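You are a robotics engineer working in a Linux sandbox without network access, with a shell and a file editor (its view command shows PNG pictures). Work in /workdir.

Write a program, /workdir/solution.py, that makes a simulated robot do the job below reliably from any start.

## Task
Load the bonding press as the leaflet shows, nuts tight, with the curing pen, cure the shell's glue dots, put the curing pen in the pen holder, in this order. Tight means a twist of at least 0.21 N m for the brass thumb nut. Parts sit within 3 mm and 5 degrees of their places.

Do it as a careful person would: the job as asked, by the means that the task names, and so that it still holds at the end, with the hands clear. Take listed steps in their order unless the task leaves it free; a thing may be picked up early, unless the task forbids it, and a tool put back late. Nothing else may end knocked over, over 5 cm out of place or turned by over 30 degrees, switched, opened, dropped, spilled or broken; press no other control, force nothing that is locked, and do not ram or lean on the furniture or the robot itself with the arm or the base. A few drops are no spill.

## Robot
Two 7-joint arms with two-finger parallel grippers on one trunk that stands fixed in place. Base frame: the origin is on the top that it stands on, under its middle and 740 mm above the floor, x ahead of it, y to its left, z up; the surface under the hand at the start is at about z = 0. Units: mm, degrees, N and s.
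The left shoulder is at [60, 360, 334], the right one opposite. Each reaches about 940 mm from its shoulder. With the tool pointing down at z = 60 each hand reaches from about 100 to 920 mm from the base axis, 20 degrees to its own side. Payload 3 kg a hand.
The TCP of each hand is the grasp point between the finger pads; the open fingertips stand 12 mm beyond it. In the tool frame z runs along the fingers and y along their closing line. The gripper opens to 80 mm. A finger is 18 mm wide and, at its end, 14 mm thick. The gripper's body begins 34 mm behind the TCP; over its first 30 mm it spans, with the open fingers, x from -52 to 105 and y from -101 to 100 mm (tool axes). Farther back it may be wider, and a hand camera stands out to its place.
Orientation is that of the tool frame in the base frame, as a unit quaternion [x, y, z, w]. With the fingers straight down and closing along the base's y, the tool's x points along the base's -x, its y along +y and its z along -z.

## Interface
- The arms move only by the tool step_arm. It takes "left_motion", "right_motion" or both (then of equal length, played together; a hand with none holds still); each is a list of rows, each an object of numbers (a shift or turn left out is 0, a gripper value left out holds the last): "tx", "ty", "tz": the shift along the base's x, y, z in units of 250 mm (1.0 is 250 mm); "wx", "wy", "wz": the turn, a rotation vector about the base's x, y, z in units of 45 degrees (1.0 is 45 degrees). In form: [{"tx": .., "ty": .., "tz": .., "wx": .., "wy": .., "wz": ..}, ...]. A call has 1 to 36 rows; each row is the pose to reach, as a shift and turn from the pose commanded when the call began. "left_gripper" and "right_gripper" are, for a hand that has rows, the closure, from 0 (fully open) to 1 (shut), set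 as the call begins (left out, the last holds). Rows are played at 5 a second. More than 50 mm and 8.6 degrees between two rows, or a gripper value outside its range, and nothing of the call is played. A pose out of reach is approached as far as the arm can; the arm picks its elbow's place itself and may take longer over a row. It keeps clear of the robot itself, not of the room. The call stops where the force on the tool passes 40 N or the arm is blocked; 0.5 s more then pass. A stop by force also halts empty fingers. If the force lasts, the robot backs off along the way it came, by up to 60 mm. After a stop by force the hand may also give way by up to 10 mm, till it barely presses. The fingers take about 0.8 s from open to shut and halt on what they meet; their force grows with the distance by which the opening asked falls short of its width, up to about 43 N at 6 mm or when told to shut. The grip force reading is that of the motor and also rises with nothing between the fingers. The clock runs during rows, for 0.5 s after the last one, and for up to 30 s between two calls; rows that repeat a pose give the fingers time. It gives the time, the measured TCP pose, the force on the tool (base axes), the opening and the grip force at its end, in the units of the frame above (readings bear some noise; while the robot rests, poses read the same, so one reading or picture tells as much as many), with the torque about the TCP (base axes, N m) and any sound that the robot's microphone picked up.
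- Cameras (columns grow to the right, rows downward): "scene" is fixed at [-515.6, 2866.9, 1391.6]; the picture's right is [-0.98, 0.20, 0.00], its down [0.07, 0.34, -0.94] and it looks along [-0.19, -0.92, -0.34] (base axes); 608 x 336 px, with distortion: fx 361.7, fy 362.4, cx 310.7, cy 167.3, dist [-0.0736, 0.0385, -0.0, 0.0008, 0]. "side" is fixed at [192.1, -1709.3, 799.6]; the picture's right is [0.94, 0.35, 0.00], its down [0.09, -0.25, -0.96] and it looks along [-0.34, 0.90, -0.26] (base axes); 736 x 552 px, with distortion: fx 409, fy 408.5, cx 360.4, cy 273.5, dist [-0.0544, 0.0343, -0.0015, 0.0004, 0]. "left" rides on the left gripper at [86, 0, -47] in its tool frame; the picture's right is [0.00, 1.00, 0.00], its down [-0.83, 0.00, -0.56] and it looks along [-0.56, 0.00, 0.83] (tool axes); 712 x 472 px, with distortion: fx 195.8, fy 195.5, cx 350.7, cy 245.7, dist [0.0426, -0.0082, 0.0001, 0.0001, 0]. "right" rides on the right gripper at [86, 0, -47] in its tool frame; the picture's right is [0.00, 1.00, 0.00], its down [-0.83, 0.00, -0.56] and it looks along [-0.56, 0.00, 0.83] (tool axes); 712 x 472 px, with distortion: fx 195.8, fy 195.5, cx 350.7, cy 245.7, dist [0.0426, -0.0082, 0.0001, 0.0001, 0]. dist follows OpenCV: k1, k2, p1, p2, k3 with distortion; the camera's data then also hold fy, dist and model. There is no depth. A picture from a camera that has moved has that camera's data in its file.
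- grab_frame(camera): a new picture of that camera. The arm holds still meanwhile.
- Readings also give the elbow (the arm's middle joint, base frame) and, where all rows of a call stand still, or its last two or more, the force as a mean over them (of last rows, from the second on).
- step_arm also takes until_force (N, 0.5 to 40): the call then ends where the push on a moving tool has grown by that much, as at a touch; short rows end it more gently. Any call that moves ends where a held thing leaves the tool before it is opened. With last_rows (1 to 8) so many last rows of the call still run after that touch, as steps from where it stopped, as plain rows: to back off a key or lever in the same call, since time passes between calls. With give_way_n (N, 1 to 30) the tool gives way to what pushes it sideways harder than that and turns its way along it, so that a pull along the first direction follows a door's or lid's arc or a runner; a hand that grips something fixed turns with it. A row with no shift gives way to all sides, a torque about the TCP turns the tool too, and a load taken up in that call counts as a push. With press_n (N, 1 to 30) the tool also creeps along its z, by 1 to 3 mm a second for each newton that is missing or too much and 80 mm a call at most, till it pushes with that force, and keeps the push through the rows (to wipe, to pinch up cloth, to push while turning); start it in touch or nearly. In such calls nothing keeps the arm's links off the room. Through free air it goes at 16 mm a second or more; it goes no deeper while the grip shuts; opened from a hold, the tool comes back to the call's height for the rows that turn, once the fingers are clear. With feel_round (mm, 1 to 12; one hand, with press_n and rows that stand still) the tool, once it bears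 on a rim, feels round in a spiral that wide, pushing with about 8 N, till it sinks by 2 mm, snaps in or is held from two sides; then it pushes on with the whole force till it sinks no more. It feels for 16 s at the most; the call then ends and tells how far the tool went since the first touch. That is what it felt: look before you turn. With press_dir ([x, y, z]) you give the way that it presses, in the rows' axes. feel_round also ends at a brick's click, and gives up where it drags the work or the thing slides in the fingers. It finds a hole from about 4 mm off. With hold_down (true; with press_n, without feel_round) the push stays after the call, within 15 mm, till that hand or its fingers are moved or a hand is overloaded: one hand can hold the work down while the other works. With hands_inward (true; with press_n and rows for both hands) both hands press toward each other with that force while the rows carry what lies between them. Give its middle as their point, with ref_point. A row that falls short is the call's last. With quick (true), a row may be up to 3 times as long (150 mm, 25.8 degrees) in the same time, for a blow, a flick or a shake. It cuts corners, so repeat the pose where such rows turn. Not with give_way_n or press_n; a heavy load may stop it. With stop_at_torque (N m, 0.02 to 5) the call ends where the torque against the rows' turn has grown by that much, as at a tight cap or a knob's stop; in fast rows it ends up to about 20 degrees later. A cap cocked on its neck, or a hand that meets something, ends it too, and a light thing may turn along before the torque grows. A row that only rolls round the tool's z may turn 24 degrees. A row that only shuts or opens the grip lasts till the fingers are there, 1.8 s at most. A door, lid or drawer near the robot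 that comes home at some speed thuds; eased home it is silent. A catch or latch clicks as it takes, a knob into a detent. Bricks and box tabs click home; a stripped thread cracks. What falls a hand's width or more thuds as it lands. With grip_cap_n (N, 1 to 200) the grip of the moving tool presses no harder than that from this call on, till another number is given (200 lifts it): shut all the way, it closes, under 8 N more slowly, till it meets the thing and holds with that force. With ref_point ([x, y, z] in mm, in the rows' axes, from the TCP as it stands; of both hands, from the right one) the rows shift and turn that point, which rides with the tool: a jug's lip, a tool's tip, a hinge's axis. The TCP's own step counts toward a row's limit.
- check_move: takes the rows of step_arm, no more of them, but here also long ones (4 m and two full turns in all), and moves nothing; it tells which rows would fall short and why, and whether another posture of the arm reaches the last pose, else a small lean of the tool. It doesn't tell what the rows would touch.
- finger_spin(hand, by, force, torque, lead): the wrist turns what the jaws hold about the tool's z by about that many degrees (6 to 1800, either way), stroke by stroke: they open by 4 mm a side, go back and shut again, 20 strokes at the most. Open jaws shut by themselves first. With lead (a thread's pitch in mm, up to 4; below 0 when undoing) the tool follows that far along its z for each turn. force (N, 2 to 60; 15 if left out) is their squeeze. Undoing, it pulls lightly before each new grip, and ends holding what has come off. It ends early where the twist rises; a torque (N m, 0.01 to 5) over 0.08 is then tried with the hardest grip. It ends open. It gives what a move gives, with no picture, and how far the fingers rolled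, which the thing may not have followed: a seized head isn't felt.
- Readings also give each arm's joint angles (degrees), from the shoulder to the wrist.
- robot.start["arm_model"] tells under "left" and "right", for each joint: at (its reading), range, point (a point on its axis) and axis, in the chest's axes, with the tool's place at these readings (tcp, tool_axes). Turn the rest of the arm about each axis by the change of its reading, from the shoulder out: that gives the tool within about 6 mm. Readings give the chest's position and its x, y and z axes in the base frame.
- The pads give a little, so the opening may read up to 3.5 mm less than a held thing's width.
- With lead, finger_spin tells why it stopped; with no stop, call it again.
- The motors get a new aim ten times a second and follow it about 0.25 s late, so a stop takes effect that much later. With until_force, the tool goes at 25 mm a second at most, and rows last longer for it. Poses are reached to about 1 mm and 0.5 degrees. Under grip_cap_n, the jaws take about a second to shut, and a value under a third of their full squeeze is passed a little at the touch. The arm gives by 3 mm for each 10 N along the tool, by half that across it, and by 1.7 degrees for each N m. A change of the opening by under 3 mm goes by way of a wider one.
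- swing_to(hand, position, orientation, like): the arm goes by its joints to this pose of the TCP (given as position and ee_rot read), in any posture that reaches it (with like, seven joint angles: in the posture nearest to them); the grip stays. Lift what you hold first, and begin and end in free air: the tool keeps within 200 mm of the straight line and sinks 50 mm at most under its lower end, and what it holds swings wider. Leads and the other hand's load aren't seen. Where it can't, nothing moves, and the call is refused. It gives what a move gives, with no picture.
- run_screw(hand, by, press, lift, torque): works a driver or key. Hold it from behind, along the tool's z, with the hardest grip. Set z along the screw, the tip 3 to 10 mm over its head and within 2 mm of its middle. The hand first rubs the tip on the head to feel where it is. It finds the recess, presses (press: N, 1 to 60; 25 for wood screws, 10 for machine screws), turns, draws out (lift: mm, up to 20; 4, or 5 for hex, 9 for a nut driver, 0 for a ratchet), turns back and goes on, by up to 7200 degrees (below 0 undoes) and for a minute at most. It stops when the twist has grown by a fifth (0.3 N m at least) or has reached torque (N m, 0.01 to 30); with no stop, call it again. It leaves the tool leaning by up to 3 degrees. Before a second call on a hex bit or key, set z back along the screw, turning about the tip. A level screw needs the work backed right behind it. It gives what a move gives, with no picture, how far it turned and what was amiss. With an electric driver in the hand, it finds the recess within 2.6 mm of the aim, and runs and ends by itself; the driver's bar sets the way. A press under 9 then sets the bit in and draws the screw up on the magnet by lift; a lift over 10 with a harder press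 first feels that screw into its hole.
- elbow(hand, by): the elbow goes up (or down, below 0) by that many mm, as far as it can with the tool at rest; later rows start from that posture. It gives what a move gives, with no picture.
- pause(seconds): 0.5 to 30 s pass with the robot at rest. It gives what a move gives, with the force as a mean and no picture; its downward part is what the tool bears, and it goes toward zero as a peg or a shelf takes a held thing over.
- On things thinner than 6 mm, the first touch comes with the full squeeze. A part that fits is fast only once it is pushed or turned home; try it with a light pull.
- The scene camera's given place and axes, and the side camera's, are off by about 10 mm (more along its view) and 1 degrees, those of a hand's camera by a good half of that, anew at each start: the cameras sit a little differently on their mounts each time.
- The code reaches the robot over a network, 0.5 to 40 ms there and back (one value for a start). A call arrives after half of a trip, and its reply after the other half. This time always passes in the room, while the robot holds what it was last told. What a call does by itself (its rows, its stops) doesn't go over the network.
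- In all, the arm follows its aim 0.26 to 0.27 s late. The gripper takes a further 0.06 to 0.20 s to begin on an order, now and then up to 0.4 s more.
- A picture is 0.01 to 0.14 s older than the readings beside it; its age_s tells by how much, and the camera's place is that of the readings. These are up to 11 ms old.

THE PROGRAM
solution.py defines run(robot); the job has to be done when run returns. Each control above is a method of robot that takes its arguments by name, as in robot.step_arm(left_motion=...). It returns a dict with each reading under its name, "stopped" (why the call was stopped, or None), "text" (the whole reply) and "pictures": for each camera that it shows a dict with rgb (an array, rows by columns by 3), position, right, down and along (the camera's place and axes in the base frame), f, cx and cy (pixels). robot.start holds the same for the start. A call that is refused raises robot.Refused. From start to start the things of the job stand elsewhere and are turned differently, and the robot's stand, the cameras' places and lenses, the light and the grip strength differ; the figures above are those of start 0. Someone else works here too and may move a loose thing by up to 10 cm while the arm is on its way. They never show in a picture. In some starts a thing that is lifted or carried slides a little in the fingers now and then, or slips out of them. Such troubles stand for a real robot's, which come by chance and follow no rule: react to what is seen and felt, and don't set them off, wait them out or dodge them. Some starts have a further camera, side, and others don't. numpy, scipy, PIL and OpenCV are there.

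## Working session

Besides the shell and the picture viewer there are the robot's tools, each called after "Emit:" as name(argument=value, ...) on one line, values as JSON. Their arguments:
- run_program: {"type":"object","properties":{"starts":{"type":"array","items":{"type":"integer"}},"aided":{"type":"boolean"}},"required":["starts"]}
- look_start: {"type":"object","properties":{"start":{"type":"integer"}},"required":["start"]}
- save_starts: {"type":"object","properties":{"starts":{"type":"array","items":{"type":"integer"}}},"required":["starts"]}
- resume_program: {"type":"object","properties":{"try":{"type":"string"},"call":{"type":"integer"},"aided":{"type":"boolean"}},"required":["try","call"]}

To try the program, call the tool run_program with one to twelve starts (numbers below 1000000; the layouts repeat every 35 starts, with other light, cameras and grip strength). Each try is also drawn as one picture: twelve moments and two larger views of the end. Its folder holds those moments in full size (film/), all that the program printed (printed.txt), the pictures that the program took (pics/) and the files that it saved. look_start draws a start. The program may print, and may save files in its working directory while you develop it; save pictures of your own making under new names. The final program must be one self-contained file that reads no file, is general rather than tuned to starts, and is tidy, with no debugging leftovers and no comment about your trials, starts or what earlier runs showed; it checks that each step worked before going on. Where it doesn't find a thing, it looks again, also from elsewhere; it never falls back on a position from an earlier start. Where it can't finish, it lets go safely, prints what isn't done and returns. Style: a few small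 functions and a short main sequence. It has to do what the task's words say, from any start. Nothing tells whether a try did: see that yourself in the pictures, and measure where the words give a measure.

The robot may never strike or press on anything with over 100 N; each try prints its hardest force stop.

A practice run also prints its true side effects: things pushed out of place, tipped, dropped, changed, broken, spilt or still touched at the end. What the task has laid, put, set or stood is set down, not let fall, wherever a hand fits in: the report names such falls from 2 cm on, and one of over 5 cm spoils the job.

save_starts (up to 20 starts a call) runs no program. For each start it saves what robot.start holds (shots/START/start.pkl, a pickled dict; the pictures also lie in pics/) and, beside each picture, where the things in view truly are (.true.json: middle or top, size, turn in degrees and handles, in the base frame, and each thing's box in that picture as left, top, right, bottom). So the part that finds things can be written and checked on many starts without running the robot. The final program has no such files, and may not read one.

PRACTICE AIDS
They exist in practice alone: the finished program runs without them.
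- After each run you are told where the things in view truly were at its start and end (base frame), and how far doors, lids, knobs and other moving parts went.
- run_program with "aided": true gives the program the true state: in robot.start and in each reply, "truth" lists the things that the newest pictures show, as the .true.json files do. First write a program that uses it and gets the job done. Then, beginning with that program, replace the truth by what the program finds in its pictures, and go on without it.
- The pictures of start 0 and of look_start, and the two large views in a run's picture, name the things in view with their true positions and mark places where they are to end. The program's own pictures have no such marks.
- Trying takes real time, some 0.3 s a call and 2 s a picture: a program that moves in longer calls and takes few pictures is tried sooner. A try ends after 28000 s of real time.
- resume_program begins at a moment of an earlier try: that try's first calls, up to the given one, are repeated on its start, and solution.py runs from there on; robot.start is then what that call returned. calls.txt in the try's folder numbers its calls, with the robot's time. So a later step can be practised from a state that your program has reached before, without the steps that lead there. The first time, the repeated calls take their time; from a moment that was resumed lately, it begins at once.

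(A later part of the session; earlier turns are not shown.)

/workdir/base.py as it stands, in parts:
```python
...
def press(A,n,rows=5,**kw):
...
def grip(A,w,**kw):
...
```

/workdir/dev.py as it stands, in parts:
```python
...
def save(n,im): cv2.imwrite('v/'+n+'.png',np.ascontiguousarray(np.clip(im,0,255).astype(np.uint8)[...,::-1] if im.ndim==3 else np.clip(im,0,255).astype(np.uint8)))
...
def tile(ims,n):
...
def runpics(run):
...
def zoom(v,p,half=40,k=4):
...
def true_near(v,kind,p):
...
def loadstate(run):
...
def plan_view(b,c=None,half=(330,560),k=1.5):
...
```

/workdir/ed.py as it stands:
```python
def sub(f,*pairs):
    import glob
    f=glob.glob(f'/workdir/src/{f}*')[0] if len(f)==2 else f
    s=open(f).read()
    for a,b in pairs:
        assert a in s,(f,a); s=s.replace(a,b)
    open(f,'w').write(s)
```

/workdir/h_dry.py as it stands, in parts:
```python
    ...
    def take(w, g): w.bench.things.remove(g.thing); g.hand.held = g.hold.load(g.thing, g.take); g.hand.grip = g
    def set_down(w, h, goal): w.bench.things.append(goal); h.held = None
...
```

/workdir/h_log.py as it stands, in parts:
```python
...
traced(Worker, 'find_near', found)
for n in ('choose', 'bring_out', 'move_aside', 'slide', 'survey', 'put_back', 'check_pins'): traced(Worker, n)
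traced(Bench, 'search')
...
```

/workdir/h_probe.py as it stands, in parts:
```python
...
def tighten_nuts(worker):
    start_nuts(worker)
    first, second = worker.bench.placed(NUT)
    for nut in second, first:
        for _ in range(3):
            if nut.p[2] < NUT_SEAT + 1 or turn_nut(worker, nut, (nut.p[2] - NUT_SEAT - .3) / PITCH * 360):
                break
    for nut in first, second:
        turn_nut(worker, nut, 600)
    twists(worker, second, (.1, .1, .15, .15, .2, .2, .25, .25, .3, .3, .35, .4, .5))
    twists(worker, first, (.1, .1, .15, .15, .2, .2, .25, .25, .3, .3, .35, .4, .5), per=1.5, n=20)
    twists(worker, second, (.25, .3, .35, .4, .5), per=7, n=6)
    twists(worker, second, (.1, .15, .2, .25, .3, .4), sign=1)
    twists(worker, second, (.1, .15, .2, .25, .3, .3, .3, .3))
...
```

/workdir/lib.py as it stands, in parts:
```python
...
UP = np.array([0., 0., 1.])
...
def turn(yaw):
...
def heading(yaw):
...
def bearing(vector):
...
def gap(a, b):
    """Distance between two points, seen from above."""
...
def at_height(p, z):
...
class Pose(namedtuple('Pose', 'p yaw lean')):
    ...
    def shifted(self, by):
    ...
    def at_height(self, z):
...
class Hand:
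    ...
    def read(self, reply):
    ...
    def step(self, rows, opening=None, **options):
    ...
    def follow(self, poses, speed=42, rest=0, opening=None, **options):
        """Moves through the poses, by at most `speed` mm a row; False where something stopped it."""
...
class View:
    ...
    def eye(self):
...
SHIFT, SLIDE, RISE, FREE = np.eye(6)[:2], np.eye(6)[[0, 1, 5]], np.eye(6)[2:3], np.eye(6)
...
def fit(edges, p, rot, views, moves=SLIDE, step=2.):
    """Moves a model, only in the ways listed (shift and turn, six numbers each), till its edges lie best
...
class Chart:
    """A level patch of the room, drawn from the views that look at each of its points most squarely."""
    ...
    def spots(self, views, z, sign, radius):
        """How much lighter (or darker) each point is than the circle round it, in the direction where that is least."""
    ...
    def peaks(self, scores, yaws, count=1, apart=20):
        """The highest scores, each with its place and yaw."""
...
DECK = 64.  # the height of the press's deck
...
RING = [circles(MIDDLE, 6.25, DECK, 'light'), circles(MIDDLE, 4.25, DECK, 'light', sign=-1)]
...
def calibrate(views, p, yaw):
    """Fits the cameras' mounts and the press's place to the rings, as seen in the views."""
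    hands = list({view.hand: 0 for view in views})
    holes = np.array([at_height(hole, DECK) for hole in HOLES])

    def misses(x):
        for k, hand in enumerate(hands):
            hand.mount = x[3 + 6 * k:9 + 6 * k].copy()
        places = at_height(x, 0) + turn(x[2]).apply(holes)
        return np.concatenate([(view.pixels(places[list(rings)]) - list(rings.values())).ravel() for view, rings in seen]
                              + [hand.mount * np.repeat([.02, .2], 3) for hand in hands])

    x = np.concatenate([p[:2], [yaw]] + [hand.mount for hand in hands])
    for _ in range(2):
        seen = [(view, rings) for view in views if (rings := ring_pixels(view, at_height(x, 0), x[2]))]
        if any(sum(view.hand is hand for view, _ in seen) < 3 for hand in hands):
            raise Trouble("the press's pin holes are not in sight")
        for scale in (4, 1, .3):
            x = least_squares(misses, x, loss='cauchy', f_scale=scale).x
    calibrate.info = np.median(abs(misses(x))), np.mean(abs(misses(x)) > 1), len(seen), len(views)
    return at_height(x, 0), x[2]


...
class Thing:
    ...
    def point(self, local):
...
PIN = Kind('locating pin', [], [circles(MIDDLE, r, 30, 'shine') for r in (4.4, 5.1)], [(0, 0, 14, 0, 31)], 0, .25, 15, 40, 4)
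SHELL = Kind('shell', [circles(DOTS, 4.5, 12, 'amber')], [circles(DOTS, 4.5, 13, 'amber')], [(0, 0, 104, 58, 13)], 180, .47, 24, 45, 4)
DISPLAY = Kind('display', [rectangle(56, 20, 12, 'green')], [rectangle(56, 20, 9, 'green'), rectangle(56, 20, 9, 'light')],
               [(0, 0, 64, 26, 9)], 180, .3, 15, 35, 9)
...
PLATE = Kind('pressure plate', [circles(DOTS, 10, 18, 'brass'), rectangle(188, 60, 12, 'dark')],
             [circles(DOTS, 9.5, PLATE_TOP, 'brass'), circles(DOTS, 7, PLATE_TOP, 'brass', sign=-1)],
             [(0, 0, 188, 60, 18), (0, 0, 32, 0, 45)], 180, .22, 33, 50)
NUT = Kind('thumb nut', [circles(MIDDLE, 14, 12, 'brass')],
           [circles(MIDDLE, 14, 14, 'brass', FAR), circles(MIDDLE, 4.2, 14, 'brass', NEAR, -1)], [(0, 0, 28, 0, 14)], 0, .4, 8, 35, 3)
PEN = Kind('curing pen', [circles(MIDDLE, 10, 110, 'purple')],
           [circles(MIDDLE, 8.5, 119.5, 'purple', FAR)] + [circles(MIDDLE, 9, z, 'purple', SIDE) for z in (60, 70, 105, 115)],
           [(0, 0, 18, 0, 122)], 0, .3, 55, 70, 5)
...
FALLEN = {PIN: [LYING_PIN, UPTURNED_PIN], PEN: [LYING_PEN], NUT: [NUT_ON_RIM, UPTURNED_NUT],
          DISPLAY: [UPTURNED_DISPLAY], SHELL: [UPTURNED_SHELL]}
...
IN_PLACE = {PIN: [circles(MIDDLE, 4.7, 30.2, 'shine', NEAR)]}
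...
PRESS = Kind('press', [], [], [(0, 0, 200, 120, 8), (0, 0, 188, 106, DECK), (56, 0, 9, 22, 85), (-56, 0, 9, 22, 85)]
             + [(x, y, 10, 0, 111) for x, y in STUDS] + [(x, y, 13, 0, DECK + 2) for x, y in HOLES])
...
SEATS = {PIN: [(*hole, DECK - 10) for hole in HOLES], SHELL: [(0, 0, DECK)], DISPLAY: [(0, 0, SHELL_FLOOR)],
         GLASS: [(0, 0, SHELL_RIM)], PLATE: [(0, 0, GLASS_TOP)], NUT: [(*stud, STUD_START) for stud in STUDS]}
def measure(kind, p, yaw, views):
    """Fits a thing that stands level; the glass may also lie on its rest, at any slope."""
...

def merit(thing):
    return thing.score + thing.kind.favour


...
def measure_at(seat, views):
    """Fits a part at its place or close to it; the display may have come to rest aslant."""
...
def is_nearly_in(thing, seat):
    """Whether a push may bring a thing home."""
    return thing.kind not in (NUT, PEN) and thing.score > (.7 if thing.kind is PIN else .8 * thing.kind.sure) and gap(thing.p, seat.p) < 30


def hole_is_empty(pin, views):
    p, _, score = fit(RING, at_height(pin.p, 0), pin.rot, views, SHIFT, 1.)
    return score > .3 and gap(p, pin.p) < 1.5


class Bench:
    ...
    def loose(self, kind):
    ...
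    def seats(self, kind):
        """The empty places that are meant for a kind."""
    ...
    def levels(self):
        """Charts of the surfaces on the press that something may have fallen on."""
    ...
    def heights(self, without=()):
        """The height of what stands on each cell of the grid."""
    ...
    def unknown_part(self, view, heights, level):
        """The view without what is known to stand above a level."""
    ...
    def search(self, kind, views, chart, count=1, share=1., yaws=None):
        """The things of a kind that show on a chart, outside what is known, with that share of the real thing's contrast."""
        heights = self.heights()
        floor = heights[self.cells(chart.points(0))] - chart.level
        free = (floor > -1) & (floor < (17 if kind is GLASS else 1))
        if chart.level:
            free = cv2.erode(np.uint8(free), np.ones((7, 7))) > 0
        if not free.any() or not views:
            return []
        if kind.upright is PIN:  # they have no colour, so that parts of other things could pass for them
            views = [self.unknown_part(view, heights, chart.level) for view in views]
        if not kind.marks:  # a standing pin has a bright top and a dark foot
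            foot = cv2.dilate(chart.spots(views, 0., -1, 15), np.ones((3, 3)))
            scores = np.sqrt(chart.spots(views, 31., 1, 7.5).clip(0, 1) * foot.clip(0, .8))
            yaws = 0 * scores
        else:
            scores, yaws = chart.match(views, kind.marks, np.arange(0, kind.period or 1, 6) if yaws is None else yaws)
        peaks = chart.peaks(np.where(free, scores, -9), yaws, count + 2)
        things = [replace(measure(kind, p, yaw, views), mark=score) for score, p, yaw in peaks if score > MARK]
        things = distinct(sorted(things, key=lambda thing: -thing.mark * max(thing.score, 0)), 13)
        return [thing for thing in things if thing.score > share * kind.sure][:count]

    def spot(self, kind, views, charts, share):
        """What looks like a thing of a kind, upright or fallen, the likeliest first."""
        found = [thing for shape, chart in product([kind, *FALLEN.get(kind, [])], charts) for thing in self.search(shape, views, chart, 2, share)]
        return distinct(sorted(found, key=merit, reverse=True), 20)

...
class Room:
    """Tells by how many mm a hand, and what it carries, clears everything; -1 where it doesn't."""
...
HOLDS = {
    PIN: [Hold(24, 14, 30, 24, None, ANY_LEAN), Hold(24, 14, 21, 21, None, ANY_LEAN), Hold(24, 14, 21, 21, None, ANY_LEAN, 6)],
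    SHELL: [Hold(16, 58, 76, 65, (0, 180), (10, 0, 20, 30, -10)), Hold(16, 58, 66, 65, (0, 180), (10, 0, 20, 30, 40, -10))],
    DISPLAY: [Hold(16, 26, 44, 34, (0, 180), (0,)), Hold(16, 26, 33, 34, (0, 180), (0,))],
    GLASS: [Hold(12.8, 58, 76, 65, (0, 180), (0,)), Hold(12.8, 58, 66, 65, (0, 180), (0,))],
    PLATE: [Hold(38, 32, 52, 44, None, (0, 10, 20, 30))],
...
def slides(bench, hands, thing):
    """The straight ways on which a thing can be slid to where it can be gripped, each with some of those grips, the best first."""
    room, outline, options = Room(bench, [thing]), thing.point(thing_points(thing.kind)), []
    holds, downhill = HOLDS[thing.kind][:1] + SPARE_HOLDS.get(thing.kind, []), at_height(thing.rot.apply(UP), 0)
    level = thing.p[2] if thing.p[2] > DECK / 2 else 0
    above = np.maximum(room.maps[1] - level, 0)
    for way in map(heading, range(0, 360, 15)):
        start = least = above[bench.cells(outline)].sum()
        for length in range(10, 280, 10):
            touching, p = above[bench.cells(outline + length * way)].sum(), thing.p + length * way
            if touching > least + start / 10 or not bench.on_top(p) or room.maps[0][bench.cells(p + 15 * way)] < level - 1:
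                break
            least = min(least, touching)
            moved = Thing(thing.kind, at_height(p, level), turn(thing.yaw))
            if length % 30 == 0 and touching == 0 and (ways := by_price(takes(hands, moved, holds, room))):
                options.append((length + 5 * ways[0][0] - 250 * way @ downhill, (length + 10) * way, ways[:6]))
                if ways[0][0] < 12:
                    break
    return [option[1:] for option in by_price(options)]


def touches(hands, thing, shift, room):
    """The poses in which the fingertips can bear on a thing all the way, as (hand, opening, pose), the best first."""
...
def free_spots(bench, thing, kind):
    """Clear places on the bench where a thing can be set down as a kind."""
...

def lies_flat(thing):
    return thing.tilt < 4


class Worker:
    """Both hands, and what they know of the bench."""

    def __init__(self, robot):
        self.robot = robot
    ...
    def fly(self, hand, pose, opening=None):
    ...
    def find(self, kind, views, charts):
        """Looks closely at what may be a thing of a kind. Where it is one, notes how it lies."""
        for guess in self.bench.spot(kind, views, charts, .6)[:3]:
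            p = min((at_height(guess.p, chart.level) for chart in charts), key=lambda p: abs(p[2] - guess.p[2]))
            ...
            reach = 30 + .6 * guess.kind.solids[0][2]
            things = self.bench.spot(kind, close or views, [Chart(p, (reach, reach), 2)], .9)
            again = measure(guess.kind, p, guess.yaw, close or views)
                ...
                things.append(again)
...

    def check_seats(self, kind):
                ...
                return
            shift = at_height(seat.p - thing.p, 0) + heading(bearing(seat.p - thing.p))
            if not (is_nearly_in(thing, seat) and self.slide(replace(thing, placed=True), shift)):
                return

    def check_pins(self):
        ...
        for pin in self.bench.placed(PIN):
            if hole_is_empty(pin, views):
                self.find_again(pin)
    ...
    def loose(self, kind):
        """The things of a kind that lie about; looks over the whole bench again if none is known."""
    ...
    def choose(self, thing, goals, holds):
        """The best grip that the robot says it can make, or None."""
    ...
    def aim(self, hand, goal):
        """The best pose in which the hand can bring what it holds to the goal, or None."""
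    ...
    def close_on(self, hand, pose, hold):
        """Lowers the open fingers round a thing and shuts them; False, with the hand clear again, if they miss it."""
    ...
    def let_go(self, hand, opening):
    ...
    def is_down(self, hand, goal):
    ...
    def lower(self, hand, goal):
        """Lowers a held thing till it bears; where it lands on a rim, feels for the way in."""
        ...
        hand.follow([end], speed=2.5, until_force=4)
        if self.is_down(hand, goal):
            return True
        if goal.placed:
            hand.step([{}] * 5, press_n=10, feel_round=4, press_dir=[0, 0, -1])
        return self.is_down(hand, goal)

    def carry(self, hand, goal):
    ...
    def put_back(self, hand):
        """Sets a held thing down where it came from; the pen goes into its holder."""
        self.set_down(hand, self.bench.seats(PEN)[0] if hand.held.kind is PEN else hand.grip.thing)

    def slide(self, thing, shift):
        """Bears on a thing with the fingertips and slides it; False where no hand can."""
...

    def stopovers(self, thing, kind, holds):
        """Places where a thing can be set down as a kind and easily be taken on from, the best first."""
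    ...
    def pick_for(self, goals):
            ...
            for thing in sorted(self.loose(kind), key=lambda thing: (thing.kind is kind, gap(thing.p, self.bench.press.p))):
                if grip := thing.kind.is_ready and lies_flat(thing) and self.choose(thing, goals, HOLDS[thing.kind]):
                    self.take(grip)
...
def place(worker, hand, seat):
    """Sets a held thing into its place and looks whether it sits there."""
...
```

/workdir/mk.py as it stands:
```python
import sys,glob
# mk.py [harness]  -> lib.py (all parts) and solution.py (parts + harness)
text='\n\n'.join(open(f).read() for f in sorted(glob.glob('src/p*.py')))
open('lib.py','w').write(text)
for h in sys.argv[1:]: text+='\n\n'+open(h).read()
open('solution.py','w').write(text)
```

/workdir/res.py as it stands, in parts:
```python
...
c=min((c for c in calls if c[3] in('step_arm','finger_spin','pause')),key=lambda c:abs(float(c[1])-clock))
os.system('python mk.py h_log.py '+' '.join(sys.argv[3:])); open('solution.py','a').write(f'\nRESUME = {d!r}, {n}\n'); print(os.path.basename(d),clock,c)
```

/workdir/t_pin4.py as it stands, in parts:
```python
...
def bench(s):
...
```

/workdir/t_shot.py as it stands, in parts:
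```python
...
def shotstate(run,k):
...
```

```bash
cd /workdir && cat > t_lean.py <<'E'
from dev import *
import re
for d in sorted(glob.glob('runs/04[56]_*')):
    run=d.split('/')[1]
    try: H,V=runpics(run)
    except Exception as e: print(run,e); continue
    L=open(d+'/log.txt').read()
    m=re.search(r'<press \[ *(\S+) +(\S+) +\S+ *\] y(\S+)>',L); press=Thing(PRESS,np.array([float(m[1]),float(m[2]),0]),turn(float(m[3])))
    c=press.point([0,0,DECK]); out=[]
    for v in V[22:]:
        if v.held or gap(v.eye,c)>8 or abs(v.eye[2]-DECK-190)>8: continue
        row=[]
        for s in SEATS[PIN]:
            seat=Thing(PIN,press.point(s),press.rot); t=true_near(v,PIN,seat.p+15*UP)
            a=measure_at(seat,[v]); p,_,sc=fit(IN_PLACE[PIN],seat.p,seat.rot,[v],SHIFT,3.)
            p2,_,sc2=fit(PIN.edges,seat.p,seat.rot,[v],SHIFT,3.)
            row.append(f"{a.score:.2f}/{gap(a.p,seat.p):.1f} {sc2:.2f}/{gap(p2,seat.p):.1f}"+(f" !T{t['tilt']},{gap(t['centre'],seat.p):.0f}" if t and(t['tilt']>2 or gap(t['centre'],seat.p)>2) else ''))
        print(run[4:],v.number,' | '.join(row))
E
python t_lean.py
```

```text
start72 59 1.00/1.0 1.00/1.0 | 1.00/0.6 0.99/0.8 | 1.00/0.4 1.00/0.3 | 0.99/0.9 0.93/1.5
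start73 54 1.00/0.2 0.99/0.6 | 1.00/0.6 0.99/0.8 | 1.00/0.0 1.00/0.3 | 1.00/0.9 0.98/1.0
start73 64 0.99/0.6 0.97/1.0 | 1.00/0.6 1.00/0.8 | 1.00/0.1 1.00/0.3 | 0.99/1.0 0.95/1.4
start73 69 0.98/1.2 0.97/1.4 | 1.00/1.2 0.99/1.1 | 1.00/0.8 0.99/0.8 | 0.98/0.7 0.93/1.1
start76 38 1.00/0.6 0.97/1.0 | 1.00/0.2 1.00/0.4 | 1.00/0.6 1.00/0.4 | 0.99/1.0 0.97/1.1
start76 64 1.00/1.0 0.98/1.2 | 1.00/0.0 1.00/0.2 | 1.00/0.1 0.99/0.2 | 1.00/0.6 0.98/1.1
start76 68 0.95/1.1 0.97/1.3 | 1.00/1.0 1.00/0.7 | 1.00/1.1 0.99/1.1 | 0.92/1.8 0.91/1.3
start78 48 1.00/0.6 0.98/1.1 | 1.00/0.4 1.00/0.2 | 1.00/0.5 0.99/0.6 | 1.00/0.4 0.98/1.2
start78 68 0.99/0.8 0.97/1.5 | 1.00/0.3 1.00/0.4 | 1.00/0.2 1.00/0.2 | 1.00/0.5 0.97/1.3
start78 72 1.00/1.6 0.98/1.3 | 1.00/1.0 1.00/0.4 | 1.00/0.5 0.97/0.5 | 0.99/0.4 0.97/1.0
start79 41 1.00/1.0 0.98/0.7 | 1.00/0.1 1.00/0.4 | 1.00/0.2 0.99/0.5 | 1.00/0.9 0.98/0.3
start79 67 1.00/0.8 0.99/0.7 | 1.00/1.0 1.00/1.0 | 1.00/0.6 1.00/0.7 | 1.00/0.5 0.97/0.4
start79 72 0.99/0.6 0.97/1.0 | 1.00/2.1 1.00/2.0 !T4,1 | 1.00/1.8 1.00/1.8 !T3,1 | 0.91/0.1 0.89/0.8
start91 86 1.00/0.5 0.97/1.3 | 1.00/0.5 1.00/0.7 | 1.00/0.8 1.00/0.6 | 1.00/1.1 0.97/0.9
start91 120 1.00/0.4 0.98/1.0 | 1.00/0.4 1.00/0.2 | 1.00/1.0 1.00/0.7 | 1.00/0.9 0.97/0.5
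start91 124 0.76/2.5 0.83/2.1 | 1.00/0.6 1.00/0.4 | 1.00/1.2 1.00/0.8 | 0.86/4.2 0.81/1.4
start80 112 1.00/0.6 0.98/1.3 | 1.00/0.6 0.99/0.8 | 1.00/1.0 1.00/0.8 | 1.00/1.1 0.97/1.5
start80 116 0.99/0.6 0.97/1.3 | 1.00/1.6 1.00/1.3 | 1.00/2.2 0.99/2.1 | 0.97/0.8 0.95/1.0
start82 47 0.99/1.1 0.97/1.5 | 1.00/0.4 0.99/0.6 | 1.00/0.5 1.00/0.6 | 0.99/0.6 0.95/1.3
start82 111 0.99/1.1 0.96/1.7 | 1.00/0.4 1.00/0.3 | 1.00/0.6 1.00/0.6 | 0.99/0.8 0.94/1.4
start82 116 0.84/1.3 0.89/1.4 | 1.00/1.0 0.99/1.0 | 1.00/1.2 1.00/0.8 | 0.90/3.5 0.76/2.3
start83 59 1.00/0.8 1.00/0.9 | 1.00/0.5 1.00/0.5 | 1.00/0.1 1.00/0.4 | 1.00/0.6 0.98/1.0
start83 80 1.00/1.0 0.98/1.4 | 1.00/0.5 1.00/0.3 | 1.00/0.7 1.00/0.5 | 1.00/0.8 0.98/1.1
start83 109 0.98/1.7 0.97/1.7 | 1.00/0.8 1.00/0.4 | 1.00/0.8 0.99/0.8 | 0.97/0.4 0.94/1.3
start84 79 0.99/0.6 0.97/0.6 | 1.00/0.2 1.00/0.6 | 1.00/0.8 1.00/0.9 | 1.00/0.7 0.98/0.9
start84 89 1.00/0.2 0.97/1.0 | 1.00/0.6 1.00/0.8 | 1.00/0.3 1.00/0.6 | 1.00/0.1 0.98/1.0
start84 101 0.90/2.0 0.91/1.9 | 1.00/1.2 1.00/0.8 | 1.00/1.1 0.99/1.3 | 0.79/2.9 0.87/1.8
start85 93 1.00/0.5 0.99/0.5 | 1.00/0.8 1.00/0.6 | 1.00/8.7 1.00/8.5 !T20,4 | 1.00/0.2 0.98/0.8
start85 116 0.82/5.4 0.53/4.9 !T17,4 | 1.00/0.5 1.00/0.4 | 0.47/5.1 0.78/9.1 !T23,4 | 0.99/0.6 0.95/0.7
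start85 121 0.98/8.7 0.50/8.5 !T17,4 | 1.00/0.9 1.00/0.9 | 0.26/1.2 0.67/9.8 !T23,4 | 0.78/1.2 0.85/1.1
start86 56 1.00/0.8 0.98/0.4 | 1.00/0.7 1.00/0.4 | 1.00/0.8 1.00/0.6 | 1.00/0.7 0.98/1.1
start86 76 1.00/0.3 0.99/0.4 | 1.00/0.4 1.00/0.3 | 1.00/0.2 1.00/0.3 | 1.00/0.7 0.99/1.2
start88 48 1.00/0.8 0.99/1.7 !T3,0 | 1.00/0.6 1.00/0.6 | 1.00/0.6 1.00/0.5 | 1.00/0.6 0.96/0.7
start88 88 1.00/0.6 0.99/1.7 !T3,0 | 1.00/0.6 1.00/0.6 | 1.00/0.7 1.00/0.7 | 1.00/0.7 0.98/0.5
start88 209 0.99/0.5 0.98/1.5 | 1.00/0.7 0.99/0.4 | 1.00/0.5 1.00/0.4 | 0.99/0.8 0.96/1.5
```

```bash
cd /workdir && grep -h -A1 "measure_at <pen" runs/04[1-6]*/log.txt | grep "off" | awk '{print}' | grep -v "off \[ *-\?[01]\.[0-9]* *-\?[01]\." | cut -c1-150 | head; cat t_shot.py; grep -n "search\|find_near" runs/046_start87/log.txt | sed -n '9,40p' | cut -c1-150
```

```text
 1461   -> <pen [ 403.6 -433.5    6. ] s0.01 m0.00> off [ 13.3 -13.9   0. ] TRUE[512.0, -336.0, 9.0] y3.0 t90 z[0.0, 18.0]
 1130   -> <pen [ 379.5 -402.5    6. ] s0.58 m0.00> off [-10.5  17.6   0. ] TRUE[385.0, -413.0, 67.0] y-94.0 t13 z[5.0, 129.0]
from dev import *
def shotstate(run,k):
    S=pickle.load(open(glob.glob(f'runs/{run}*/shots.pkl')[0],'rb'))[k]
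    s=int(run.split('start')[1])
    class Rb: pass
    rb=Rb(); rb.start=pickle.load(open(f'shots/{s%35}/start.pkl','rb')); w=Worker(rb)
    mk=lambda f:Thing(ALLK[f[0]],f[1],Rot.from_quat(f[2]),f[3],placed=f[4])
    b=w.bench=Bench(mk(S[5][0]),w.hands); b.fixed=[mk(f) for f in S[5]]; b.things=[mk(f) for f in S[6]]; b.low=np.float32(cv2.imdecode(S[7],0))
    b.pen_home=[t for t in b.things if t.kind is PEN][0]
    for h in w.hands:
        h.pose=h.unpolar(60*h.side,560,380,45*h.side,0); h.p=h.pose.p; h.rot=h.pose.rot; h.parked=True
    return w,S
20:   95  search locating pin [#0 #1 #2 #3 #4 #5] 4
24:  164  search leaflet [#0 #1 #2 #3 #4 #5]
26:  164  search card [#0 #1 #2 #3 #4 #5]
28:  164  search curing pen [#0 #1 #2 #3 #4 #5]
30:  164  search pressure plate [#0 #1 #2 #3 #4 #5] 1
32:  164  search shell [#0 #1 #2 #3 #4 #5] 1
34:  164  search display [#0 #1 #2 #3 #4 #5] 1
36:  164  search thumb nut [#0 #1 #2 #3 #4 #5] 2
38:  164  search glass [#0 #1 #2 #3 #4 #5] 1
40:  164  search locating pin [#0 #1 #2 #3 #4 #5] 4
66:  214 find_near locating pin [258.4 -17.2 115.6]
75:  237  search locating pin [#40 #41 #42] 2 0.60
77:  237  search locating pin [#40 #41 #42] 2 0.60
79:  237  search locating pin [#40 #41 #42] 2 0.60
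81:  237  search locating pin [#40 #41 #42] 2 0.60
83:  237  search locating pin [#40 #41 #42] 2 0.60
85:  237  search fallen pin [#40 #41 #42] 2 0.60
87:  237  search fallen pin [#40 #41 #42] 2 0.60
89:  237  search fallen pin [#40 #41 #42] 2 0.60
91:  237  search fallen pin [#40 #41 #42] 2 0.60
93:  237  search fallen pin [#40 #41 #42] 2 0.60
95:  237  search upturned pin [#40 #41 #42] 2 0.60
97:  237  search upturned pin [#40 #41 #42] 2 0.60
99:  237  search upturned pin [#40 #41 #42] 2 0.60
101:  237  search upturned pin [#40 #41 #42] 2 0.60
103:  237  search upturned pin [#40 #41 #42] 2 0.60
105:  257  search locating pin [#43 #44 #45 #46] 2 0.90
107:  257  search fallen pin [#43 #44 #45 #46] 2 0.90
109:  257  search upturned pin [#43 #44 #45 #46] 2 0.90
111:  275  search locating pin [#47 #48 #49 #50] 2 0.90
113:  275  search fallen pin [#47 #48 #49 #50] 2 0.90
115:  275  search upturned pin [#47 #48 #49 #50] 2 0.90
```

```bash
cd /workdir && python -u - <<'E'
from t_shot import *
w,S=shotstate('046_start87',0); H,V=runpics('046_start87'); b=w.bench
vs=V[40:43]; p=np.array([275,-24,64.])
ch=b.levels()[0]; hs=b.heights(); us=[b.unknown_part(v,hs,ch.level) for v in vs]
foot=cv2.dilate(ch.spots(us,0.,-1,15),np.ones((3,3))); top=ch.spots(us,31.,1,7.5)
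i=(np.abs(ch.x-275).argmin(),np.abs(ch.y+24).argmin()); print(foot[i],top[i[0]-1:i[0]+2,i[1]-1:i[1]+2])
print(ch.peaks(top,top,5)); print(measure(PIN,p,0,us))
save('a',np.vstack([tile([zoom(v,p+20*UP,50,3) for v in vs],3),tile([zoom(v,p+20*UP,50,3) for v in us],3)]))
E
```

```text
-0.22589159 [[2.46 3.43 2.78]
 [3.31 3.85 3.46]
 [2.14 3.19 2.46]]
[(3.8500988483428955, array([275.35, -23.95,  64.  ]), 3.8500988483428955), (0.9769823551177979, array([ 361.35, -143.95,   64.  ]), 0.9769823551177979), (0.49780523777008057, array([221.35,  42.05,  64.  ]), 0.49780523777008057), (0.429929256439209, array([309.35,  44.05,  64.  ]), 0.429929256439209), (0.4223378300666809, array([ 343.35, -133.95,   64.  ]), 0.4223378300666809)]
Thing(kind=Kind(name='locating pin', marks=[], edges=[Edge(points=array([[ 4.4 ,  0.  , 30.  ],
       [ 4.07,  1.68, 30.  ],
       [ 3.11,  3.11, 30.  ],
       [ 1.68,  4.07, 30.  ],
       [ 0.  ,  4.4 , 30.  ],
       [-1.68,  4.07, 30.  ],
       [-3.11,  3.11, 30.  ],
       [-4.07,  1.68, 30.  ],
       [-4.4 ,  0.  , 30.  ],
       [-4.07, -1.68, 30.  ],
       [-3.11, -3.11, 30.  ],
       [-1.68, -4.07, 30.  ],
       [-0.  , -4.4 , 30.  ],
       [ 1.68, -4.07, 30.  ],
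       [ 3.11, -3.11, 30.  ],
       [ 4.07, -1.68, 30.  ]]), normals=array([[ 1.  ,  0.  ,  0.  ],
       [ 0.92,  0.38,  0.  ],
       [ 0.71,  0.71,  0.  ],
       [ 0.38,  0.92,  0.  ],
       [ 0.  ,  1.  ,  0.  ],
       [-0.38,  0.92,  0.  ],
       [-0.71,  0.71,  0.  ],
       [-0.92,  0.38,  0.  ],
       [-1.  ,  0.  ,  0.  ],
       [-0.92, -0.38,  0.  ],
       [-0.71, -0.71,  0.  ],
       [-0.38, -0.92,  0.  ],
       [-0.  , -1.  ,  0.  ],
       [ 0.38, -0.92,  0.  ],
       [ 0.71, -0.71,  0.  ],
       [ 0.92, -0.38,  0.  ]]), channel='shine', facing=(-2, 2), signed=True), Edge(points=array([[ 5.1 ,  0.  , 30.  ],
       [ 4.71,  1.95, 30.  ],
       [ 3.61,  3.61, 30.  ],
       [ 1.95,  4.71, 30.  ],
       [ 0.  ,  5.1 , 30.  ],
       [-1.95,  4.71, 30.  ],
       [-3.61,  3.61, 30.  ],
       [-4.71,  1.95, 30.  ],
       [-5.1 ,  0.  , 30.  ],
       [-4.71, -1.95, 30.  ],
       [-3.61, -3.61, 30.  ],
       [-1.95, -4.71, 30.  ],
       [-0.  , -5.1 , 30.  ],
       [ 1.95, -4.71, 30.  ],
       [ 3.61, -3.61, 30.  ],
       [ 4.71, -1.95, 30.  ]]), normals=array([[ 1.  ,  0.  ,  0.  ],
       [ 0.92,  0.38,  0.  ],
       [ 0.71,  0.71,  0.  ],
       [ 0.38,  0.92,  0.  ],
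       [ 0.  ,  1.  ,  0.  ],
       [-0.38,  0.92,  0.  ],
       [-0.71,  0.71,  0.  ],
       [-0.92,  0.38,  0.  ],
       [-1.  ,  0.  ,  0.  ],
       [-0.92, -0.38,  0.  ],
       [-0.71, -0.71,  0.  ],
       [-0.38, -0.92,  0.  ],
       [-0.  , -1.  ,  0.  ],
       [ 0.38, -0.92,  0.  ],
       [ 0.71, -0.71,  0.  ],
       [ 0.92, -0.38,  0.  ]]), channel='shine', facing=(-2, 2), signed=True)], solids=[(0, 0, 14, 0, 31)], period=0, sure=0.25, entry=15, drop=40, play=4, then=None, roll=90, favour=0), p=array([275.  , -23.88,  64.  ]), rot=Rotation.from_matrix(array([[1., 0., 0.],
                            [0., 1., 0.],
                            [0., 0., 1.]])), score=np.float32(0.9991021), mark=0.0, placed=False, checked=False)
```

```bash
cd /workdir && rm -rf src_bak6 && cp -r src src_bak6 && python - <<'E'
from ed import sub
sub('p3',("""        if not kind.marks:  # a standing pin has a bright top and a dark foot
            foot = cv2.dilate(chart.spots(views, 0., -1, 15), np.ones((3, 3)))
            scores = np.sqrt(chart.spots(views, 31., 1, 7.5).clip(0, 1) * foot.clip(0, .8))
            yaws = 0 * scores""","""        if not kind.marks:  # a standing pin has a bright top and, except on the dark press, a dark foot
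            top, foot = chart.spots(views, 31., 1, 7.5), cv2.dilate(chart.spots(views, 0., -1, 15), np.ones((3, 3)))
            scores = top / 4 if chart.level else np.sqrt(top.clip(0, 1) * foot.clip(0, .8))
            yaws = 0 * scores"""),
("""    def spot(self, kind, views, charts, share):
        \"\"\"What looks like a thing of a kind, upright or fallen, the likeliest first.\"\"\"
        found = [thing for shape, chart in product([kind, *FALLEN.get(kind, [])], charts) for thing in self.search(shape, views, chart, 2, share)]
""","""    def spot(self, kind, views, charts, count, share):
        \"\"\"What looks like a thing of a kind, upright or fallen, the likeliest first.\"\"\"
        found = [thing for shape, chart in product([kind, *FALLEN.get(kind, [])], charts)
                 for thing in self.search(shape, views, chart, count, share)]
"""),
("""    return thing.kind not in (NUT, PEN) and thing.score""","""    return thing.kind is not NUT and thing.score"""),
("""def hole_is_empty(pin, views):
    p, _, score = fit(RING, at_height(pin.p, 0), pin.rot, views, SHIFT, 1.)
    return score > .3 and gap(p, pin.p) < 1.5
""","""def has_come_out(pin, views):
    \"\"\"Whether a pin's hole shows empty, or its top shows beside its place.\"\"\"
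    ring, _, ring_score = fit(RING, at_height(pin.p, 0), pin.rot, views, SHIFT, 1.)
    top, _, top_score = fit(PIN.edges, pin.p, pin.rot, views, SHIFT, 3.)
    return ring_score > .3 and gap(ring, pin.p) < 1.5 or top_score > .45 and gap(top, pin.p) > 3.5
"""))
sub('p5',("self.bench.spot(kind, views, charts, .6)[:3]","self.bench.spot(kind, views, charts, 2, .6)[:3]"),
("[Chart(p, (reach, reach), 2)], .9)","[Chart(p, (reach, reach), 2)], 1, .9)"),
("""            shift = at_height(seat.p - thing.p, 0) + heading(bearing(seat.p - thing.p))
            if not (is_nearly_in(thing, seat) and self.slide(replace(thing, placed=True), shift)):
                return
""","""            if not (is_nearly_in(thing, seat) and self.nudge(thing, seat)):
                return
"""),
("""        \"\"\"Forgets the pins that are no longer in their holes.\"\"\"""","""        \"\"\"Looks after any pin that no longer stands in its hole.\"\"\""""),
("if hole_is_empty(pin, views):","if has_come_out(pin, views):"),
("""        \"\"\"Lowers a held thing till it bears; where it lands on a rim, feels for the way in.\"\"\"""",
"""        \"\"\"Lowers a held thing till it bears. Where it sticks, presses; where it lands on a rim, feels for the way in.\"\"\""""),
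("""        if self.is_down(hand, goal):
            return True
        if goal.placed:
            hand.step([{}] * 5, press_n=10, feel_round=4, press_dir=[0, 0, -1])
        return self.is_down(hand, goal)
""","""        for options in [{'press_n': 7}, {'press_n': 10, 'feel_round': 4}][:1 + goal.placed]:
            if self.is_down(hand, goal):
                return True
            hand.step([{}] * 6, press_dir=[0, 0, -1], **options)
        return self.is_down(hand, goal) or not goal.placed
"""),
("""        for _ in range(3):
            if self.lower(hand, goal):""","""        for _ in range(2):
            if self.lower(hand, goal):"""),
("""        \"\"\"Sets a held thing down where it came from; the pen goes into its holder.\"\"\"
        self.set_down(hand, self.bench.seats(PEN)[0] if hand.held.kind is PEN else hand.grip.thing)
""","""        \"\"\"Sets a held thing down on the bench, where it came from if that can be; the pen goes into its holder.\"\"\"
        origin = hand.grip.thing
        goals = self.bench.seats(PEN) if origin.kind.upright is PEN else [] if is_on_press(origin) else [origin]
        goals += free_spots(self.bench, origin, origin.kind)
        self.set_down(hand, next((goal for goal in goals if self.aim(hand, goal)), origin))
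"""),
("""    def stopovers(self""","""    def nudge(self, thing, seat):
        \"\"\"Brings home a thing that is a little off its place: the pen by its top, others under the fingertips.\"\"\"
        shift = at_height(seat.p - thing.p, 0)
        if thing.kind is not PEN:
            return self.slide(replace(thing, placed=True), shift + heading(bearing(shift)))
        if grip := self.choose(replace(thing, rot=turn(bearing(shift))), [seat], [HOLDS[PEN][0]._replace(turns=(0, 180))]):
            self.fly(grip.hand, grip.take.shifted(40 * UP), grip.hold.wide)
            if self.close_on(grip.hand, grip.take, grip.hold):
                grip.hand.follow([grip.take.shifted(shift)], speed=3, rest=2)
                self.let_go(grip.hand, grip.hold.wide)
        return bool(grip)

    def stopovers(self"""),
("""def lies_flat(thing):
    return thing.tilt < 4
""","""def lies_flat(thing):
    return thing.tilt < 4


def can_go_straight(thing):
    \"\"\"Whether one grip can take a thing to its seat. A plate that has fallen on the press may lie askew.\"\"\"
    return thing.kind.is_ready and lies_flat(thing) and not (thing.kind is PLATE and is_on_press(thing))
"""),
("if grip := thing.kind.is_ready and lies_flat(thing) and self.choose","if grip := can_go_straight(thing) and self.choose"))
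sub('p3',("""def merit(thing):""","""def is_on_press(thing):
    return thing.p[2] > DECK / 2


def merit(thing):"""))
sub('p4',("level = thing.p[2] if thing.p[2] > DECK / 2 else 0","level = thing.p[2] if is_on_press(thing) else 0"))
sub('h_log.py',("'put_back', 'check_pins')","'put_back', 'check_pins', 'nudge')"))
E
cat h_probe.py | head -40; cat todo; cat h_dry.py
```

```text
def nut_yaw(h, nut):
    h.look(); ts = [t for t in TRUTH if t['name'] == 'brass thumb nut' and gap(t['centre'], nut.p) < 9]
    return (ts[0]['yaw'], ts[0]['foot_top_z']) if ts else None
def twists(w, nut, Ts, sign=-1, per=3, n=10):
    g = w.choose(nut, [nut], HOLDS[NUT]); h = g.hand
    pose = g.take.at_height(NUT_SEAT + 15.5)
    w.fly(h, pose.shifted(40 * UP), g.hold.wide); say('PROBE start', h.name, nut_yaw(h, nut))
    w.close_on(h, pose, g.hold)
    for T in Ts:
        h.set_opening(38); h.follow([pose], rest=1); h.settle(pose); h.set_opening(0); h.step([{}] * 2)
        y0 = h.pose.yaw; t0 = h.reply[h.name + '_torque'][2]; c0 = CLOCK[0]
        h.step(h.rows([h.pose._replace(yaw=y0 + sign * per * k) for k in range(1, n + 1)]), stop_at_torque=T)
        say('PROBE T', T * -sign, 'per', per, 'rolled', round(wrap(h.pose.yaw - y0), 1), 'stop' if h.stopped else 'none', 't0', t0, 't1', h.reply[h.name + '_torque'][2], 'grip', h.reply[h.name + '_finger_force'], 'w', h.width, 'dt', round(CLOCK[0] - c0, 1), nut_yaw(h, nut))
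    w.let_go(h, 40)
def tighten_nuts(worker):
    start_nuts(worker)
    first, second = worker.bench.placed(NUT)
    for nut in second, first:
        for _ in range(3):
            if nut.p[2] < NUT_SEAT + 1 or turn_nut(worker, nut, (nut.p[2] - NUT_SEAT - .3) / PITCH * 360):
                break
    for nut in first, second:
        turn_nut(worker, nut, 600)
    twists(worker, second, (.1, .1, .15, .15, .2, .2, .25, .25, .3, .3, .35, .4, .5))
    twists(worker, first, (.1, .1, .15, .15, .2, .2, .25, .25, .3, .3, .35, .4, .5), per=1.5, n=20)
    twists(worker, second, (.25, .3, .35, .4, .5), per=7, n=6)
    twists(worker, second, (.1, .15, .2, .25, .3, .4), sign=1)
    twists(worker, second, (.1, .15, .2, .25, .3, .3, .3, .3))
STEPS = [(n, tighten_nuts if 'tighten' in n else f, *a) for n, f, *a in STEPS]
#!/bin/bash
rm -rf /workdir/states/lock*; python -c "import json,sys; json.dump(list(map(int,sys.argv[1:])),open('/workdir/states/todo.json','w'))" "$@"; python mk.py h_log.py h_dry.py h_multi.py
# ---- dry planning after the survey
def state(w):
    b = w.bench; f = lambda t: (t.kind.name, t.p, t.rot.as_quat(), t.score, t.placed)
    return dict(fixed=[f(t) for t in b.fixed], things=[f(t) for t in b.things], low=cv2.imencode('.png', np.uint8(b.low))[1], pen=f(b.pen_home), model=w.robot.start['arm_model'], chest=w.robot.start['chest position'], start={k: v for k, v in w.robot.start.items() if k != 'pictures'})
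CHECKS = []
def dry(w):
    pickle.dump(state(w), open('state.pkl', 'wb')); prepare(w); plan_all(w)
NOTES = []
def prepare(w):
    for h in w.hands:
        if not h.parked: w.park(h)
    nop = lambda *a, **k: True
    Hand.follow = Hand.step = Hand.settle = Hand.look = Worker.fly = Worker.recheck = nop
    def allows(w, hand, poses):
        poses = poses if len(poses) <= 36 else [poses[int(k)] for k in np.linspace(0, len(poses) - 1, 36)]
        try: text = w.robot.check_move(**{hand.name + '_motion': hand.rows(poses)})['text']
        except w.robot.Refused as e: text = 'REFUSED ' + str(e)
        ok = 'every row is in reach' in text
        CHECKS.append((hand.name, hand.joints, [tuple(p) for p in poses], text))
        return ok
    Worker.allows = allows
    def take(w, g): w.bench.things.remove(g.thing); g.hand.held = g.hold.load(g.thing, g.take); g.hand.grip = g
    def set_down(w, h, goal): w.bench.things.append(goal); h.held = None
    def find_again(w, t, shift=0): t.p = at_height(t.p + shift / .7, 0); t.rot = turn(t.yaw)
    Worker.take, Worker.set_down, Worker.find_again = take, set_down, find_again
    _bo = Worker.bring_out
    def bo(w, t):
        p = t.p; r = _bo(w, t); NOTES.append(('no:' if not r else 'slide:' if t in w.bench.things else 'out:') + t.kind.name.split()[-1] + (str(round(gap(p, t.p))) if r and t in w.bench.things else '')); return r
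    Worker.bring_out = bo
def plan_all(w):
    b = w.bench; notes = NOTES; notes.clear(); CHECKS.clear(); t0 = time.process_time()
    for t in b.things:
        ts = [x for P in PICS for x in P[5] if x['name'] == TN[t.kind.name]]
        if ts:
            x = min(ts, key=lambda x: gap(x['centre'], t.p))
            if gap(x['centre'], t.p) > 3 or (x['tilt'] > 45) != bool(t.kind.then): notes.append(f"WRONG {brief(t)} {x['centre']} t{x['tilt']}")
            elif t.kind.then: notes.append('lying')
    for kind in PIN, SHELL, DISPLAY, GLASS, PLATE, NUT:
        while seats := b.seats(kind):
            try:
                g = w.pick_for(seats); w.set_down(g.hand, g.goal)
                m = Room(b, [g.goal])(g.take, g.hold.wide)
                if m < 2: notes.append(f'tight:{kind.name.split()[-1]}')
            except (GiveUp, Trouble, AttributeError) as e:
                if b.loose(kind):
                    t = min(b.loose(kind), key=lambda thing: (thing.kind is kind, gap(thing.p, b.press.p))); b.things.remove(t); notes.append('FAIL ' + brief(t))
                else: notes.append('MISSING ' + kind.name)
                b.things.append(seats[0])
    for nut in b.placed(NUT):
        if not w.choose(nut, [nut], HOLDS[NUT]): notes.append('FAIL turn')
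    for dot in DOTS:
        if not w.views_of(b.press.point([*dot, SHELL_RIM]), 125, (0,), STRAIGHT_DOWN): notes.append('FAIL dot view')
    spots = [Thing(PEN, b.press.point([*dot, NUT_SEAT + 10]), turn(0)) for dot in DOTS]
    spots.sort(key=lambda spot: -abs(spot.p[1]) + spot.p[0])
    try:
        h = w.pick_for(spots[:1]).hand
        for s in spots + b.seats(PEN):
            if not w.aim(h, s): notes.append('FAIL pen aim')
    except GiveUp: notes.append('FAIL pen')
    for h in w.hands: h.held = None
    print(getattr(w, 'tag', ''), *notes, len(CHECKS), f'{time.process_time() - t0:.0f}s', flush=True); say(*notes)
    pickle.dump(CHECKS, open(f"checks{getattr(w, 'tag', '')}.pkl", 'wb'))
STEPS[1:] = [('dry', dry)]
```

```bash
cd /workdir && cat h_multi.py && python mk.py && python -u - <<'E'
from dev import *
w=loadstate(4); b=w.bench
d=b.loose(DISPLAY)[0]; print(d.p,d.yaw,b.press.p,[ (h.name,h.base) for h in w.hands])
for t in list(b.things):
    if t.kind in (PIN,SHELL): b.things.remove(t)
b.things+=b.seats(PIN)+b.seats(SHELL)
save('a',plan_view(b,c=(150,150),half=(300,450),k=2))
t0=time.time(); S=slides(b,w.hands,d); print(time.time()-t0,len(S))
room=Room(b,[d])
for shift,ways in S[:12]:
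    T=list(touches(w.hands,d,shift,room))
    print(shift,len(T),Counter((h.name,o,int(p.lean)) for h,o,p in T).most_common(30))
E
```

```text
import json
def multi(w):
    prepare(w); K = {k.name: k for k in globals().values() if isinstance(k, Kind)}
    mk = lambda f: Thing(K[f[0]], f[1], Rot.from_quat(f[2]), f[3], placed=f[4])
    import os
    for s in json.load(open('/workdir/states/todo.json')):
        try: os.mkdir(f'/workdir/states/lock{s}')
        except FileExistsError: continue
        S = pickle.load(open(f'/workdir/states/{s}.pkl', 'rb')); say('LAYOUT', s)
        b = w.bench = Bench(mk(S['fixed'][0]), w.hands); b.fixed = [mk(f) for f in S['fixed']]; b.things = [mk(f) for f in S['things']]
        b.low = np.float32(cv2.imdecode(S['low'], 0)); b.pen_home = mk(S['pen']); w.tag = s; w.awkward = []
        plan_all(w)
def up(w):
    for h in w.hands: h.follow([h.pose.at_height(380)])
STEPS[:] = [('up', up), ('multi', multi)]
[  8.55 240.11   0.  ] 61.475658859836905 [174.8   49.98   0.  ] [('left', array([ 60., 360., 334.])), ('right', array([  60., -360.,  334.]))]
21.32402515411377 42
[-96.59 -25.88   0.  ] 119 [(('right', 80, -10), 23), (('right', 40, -10), 19), (('right', 80, 0), 18), (('right', 40, 0), 11), (('right', 40, -20), 9), (('right', 80, -20), 8), (('right', 0, -10), 7), (('right', 80, 10), 6), (('right', 0, 0), 5), (('right', 0, -20), 5), (('right', 40, 10), 2), (('left', 80, 55), 1), (('right', 80, 45), 1), (('left', 40, 55), 1), (('right', 80, 55), 1), (('right', 40, 45), 1), (('right', 40, 55), 1)]
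[-86.6 -50.    0. ] 48 [(('right', 80, -10), 12), (('right', 40, -10), 9), (('right', 40, 0), 8), (('right', 80, 0), 8), (('right', 0, 0), 5), (('right', 0, -10), 3), (('right', 80, 10), 2), (('right', 40, 10), 1)]
[ -0. -70.   0.] 5 [(('right', 80, 0), 2), (('right', 80, -10), 1), (('right', 40, 0), 1), (('right', 40, -10), 1)]
[-60.62 -35.     0.  ] 90 [(('right', 40, -10), 18), (('right', 80, -10), 16), (('right', 80, 0), 14), (('right', 40, 0), 11), (('right', 0, -10), 7), (('right', 80, 10), 6), (('right', 0, 0), 5), (('right', 40, -20), 5), (('right', 0, -20), 3), (('right', 80, -20), 3), (('right', 40, 10), 2)]
[-67.61 -18.12   0.  ] 144 [(('right', 80, 0), 25), (('right', 80, -10), 25), (('right', 40, -10), 19), (('right', 40, -20), 12), (('right', 40, 0), 11), (('right', 80, -20), 11), (('right', 80, 10), 8), (('right', 0, -10), 7), (('right', 0, -20), 7), (('right', 0, 0), 5), (('left', 40, 55), 2), (('right', 80, 30), 2), (('right', 80, 45), 2), (('right', 40, 55), 2), (('right', 40, 10), 2), (('left', 80, 55), 1), (('right', 80, 20), 1), (('right', 80, 55), 1), (('right', 40, 45), 1)]
[-18.12 -67.61   0.  ] 4 [(('right', 80, 0), 2), (('right', 40, -10), 1), (('right', 80, -10), 1)]
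[ 70.71 -70.71   0.  ] 4 [(('right', 40, 0), 1), (('right', 80, 10), 1), (('right', 80, 0), 1), (('right', 80, -10), 1)]
[ 67.61 -18.12   0.  ] 96 [(('right', 80, -10), 15), (('right', 40, -10), 13), (('right', 80, 0), 12), (('right', 80, 10), 11), (('right', 40, 0), 9), (('right', 40, -20), 8), (('right', 0, -20), 7), (('right', 80, -20), 7), (('right', 0, -10), 5), (('right', 0, 0), 4), (('right', 80, 20), 2), (('right', 80, 45), 1), (('right', 80, 30), 1), (('right', 80, 55), 1)]
[  -0. -100.    0.] 0 []
[ 25.88 -96.59   0.  ] 0 []
[ 49.5 -49.5   0. ] 42 [(('right', 40, 0), 8), (('right', 80, 0), 7), (('right', 40, -10), 6), (('right', 80, -10), 6), (('right', 80, 10), 5), (('right', 0, 0), 4), (('right', 0, -10), 3), (('right', 40, 10), 2), (('right', 80, 20), 1)]
[ 60.62 -35.     0.  ] 64 [(('right', 40, -10), 11), (('right', 80, 0), 10), (('right', 40, 0), 9), (('right', 80, -10), 9), (('right', 80, 10), 7), (('right', 0, 0), 5), (('right', 0, -10), 5), (('right', 0, -20), 3), (('right', 40, -20), 3), (('right', 40, 10), 1), (('right', 80, -20), 1)]
```

View /workdir/v/a.png

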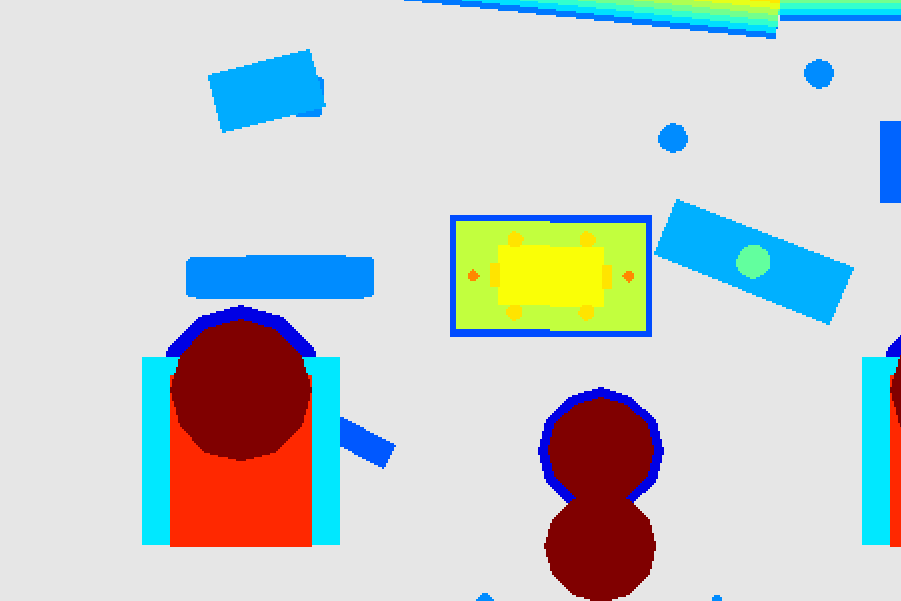

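```bash
cd /workdir && cat h_brute.py; ls -d runs/04[1-4]*
```

```text
def plan_all(w):
    b = w.bench; t = [t for t in b.things if t.kind is DISPLAY][0]
    b.things = [x for x in b.things if x.kind not in (PIN, SHELL)] + b.seats(PIN) + b.seats(SHELL); room = Room(b, [t])
    def ask(hand, poses):
        text = w.robot.check_move(**{hand.name + '_motion': hand.rows(poses)})['text']
        m = re.search(r'\(row (\d+): (.*?);', text)
        return (len(poses), '') if 'every row' in text else (int(m[1]) - 1, m[2][15:]) if m else (0, text[:80])
    def lead(hand, pose):
        via = hand.unpolar(-30 * hand.side, 420, 200, hand.polar(pose)[3], pose.lean)
        a = hand.arc(hand.pose, via); c = hand.arc(via, pose.shifted(60 * UP))
        return a[::max(1, len(a) // 5)][:6] + [via] + c[::max(1, len(c) // 6)][:8] + [pose.shifted(60 * UP), pose]
    out = []
    for (opening, aside), x, lean, swing in product([(0, 0), (80, 47), (80, -47), (40, 27), (40, -27)], (0, 25, -25), (0, 10, 20, 30, 38, 46, 55, -10, -20), np.arange(0, 360, 7.5)):
        pose = Pose(t.point([x, 0, 9]), t.yaw + swing, lean); pose = pose.shifted(pose.rot.apply([9 * np.sign(lean), aside, -12]))
        hs = [h for h in w.hands if h.slack(pose) > -15 and h.elbow_room(pose) > -130]
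        if hs and (m := room(pose.shifted(2 * UP), opening)) >= 0: out += [(h, opening, pose, x, m) for h in hs]
    say('touches', len(out)); R = []
    for h, op, pose, x, m in out:
        P = lead(h, pose); n, why = ask(h, P); ext = {}
        if n == len(P):
            for a in range(0, 360, 15):
                l = 0
                while l < 200 and room(pose.shifted(2 * UP + (l + 10) * heading(a)), op) >= 0: l += 10
                if l >= 40: ext[a] = 10 * (ask(h, P + [pose.shifted(k * heading(a)) for k in range(10, l + 1, 10)][:36 - len(P)])[0] - len(P))
        R.append((h.name, op, tuple(pose), x, m, n - len(P), why, ext, h.slack(pose), h.elbow_room(pose)))
    G = []
    for px, py in product(range(-90, 320, 20), range(100, 300, 20)):
        q = Thing(DISPLAY, np.array([px, py, 0.]), t.rot)
        if room.maps[1][b.cells(q.point(thing_points(DISPLAY)))].any(): continue
        ok = None
        for price, h, hold, pose in by_price(takes(w.hands, q, all_holds(DISPLAY), room))[:5]:
            P = lead(h, pose)
            if ask(h, P)[0] == len(P): ok = (h.name, price, tuple(pose)); break
        G.append((px, py, ok))
    pickle.dump((R, G), open(f'brute{w.tag}.pkl', 'wb'))
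runs/041_start32
runs/041_start33
runs/042_start32
runs/042_start33
runs/043_start32
runs/043_start33
runs/044_start32
runs/044_start33
```

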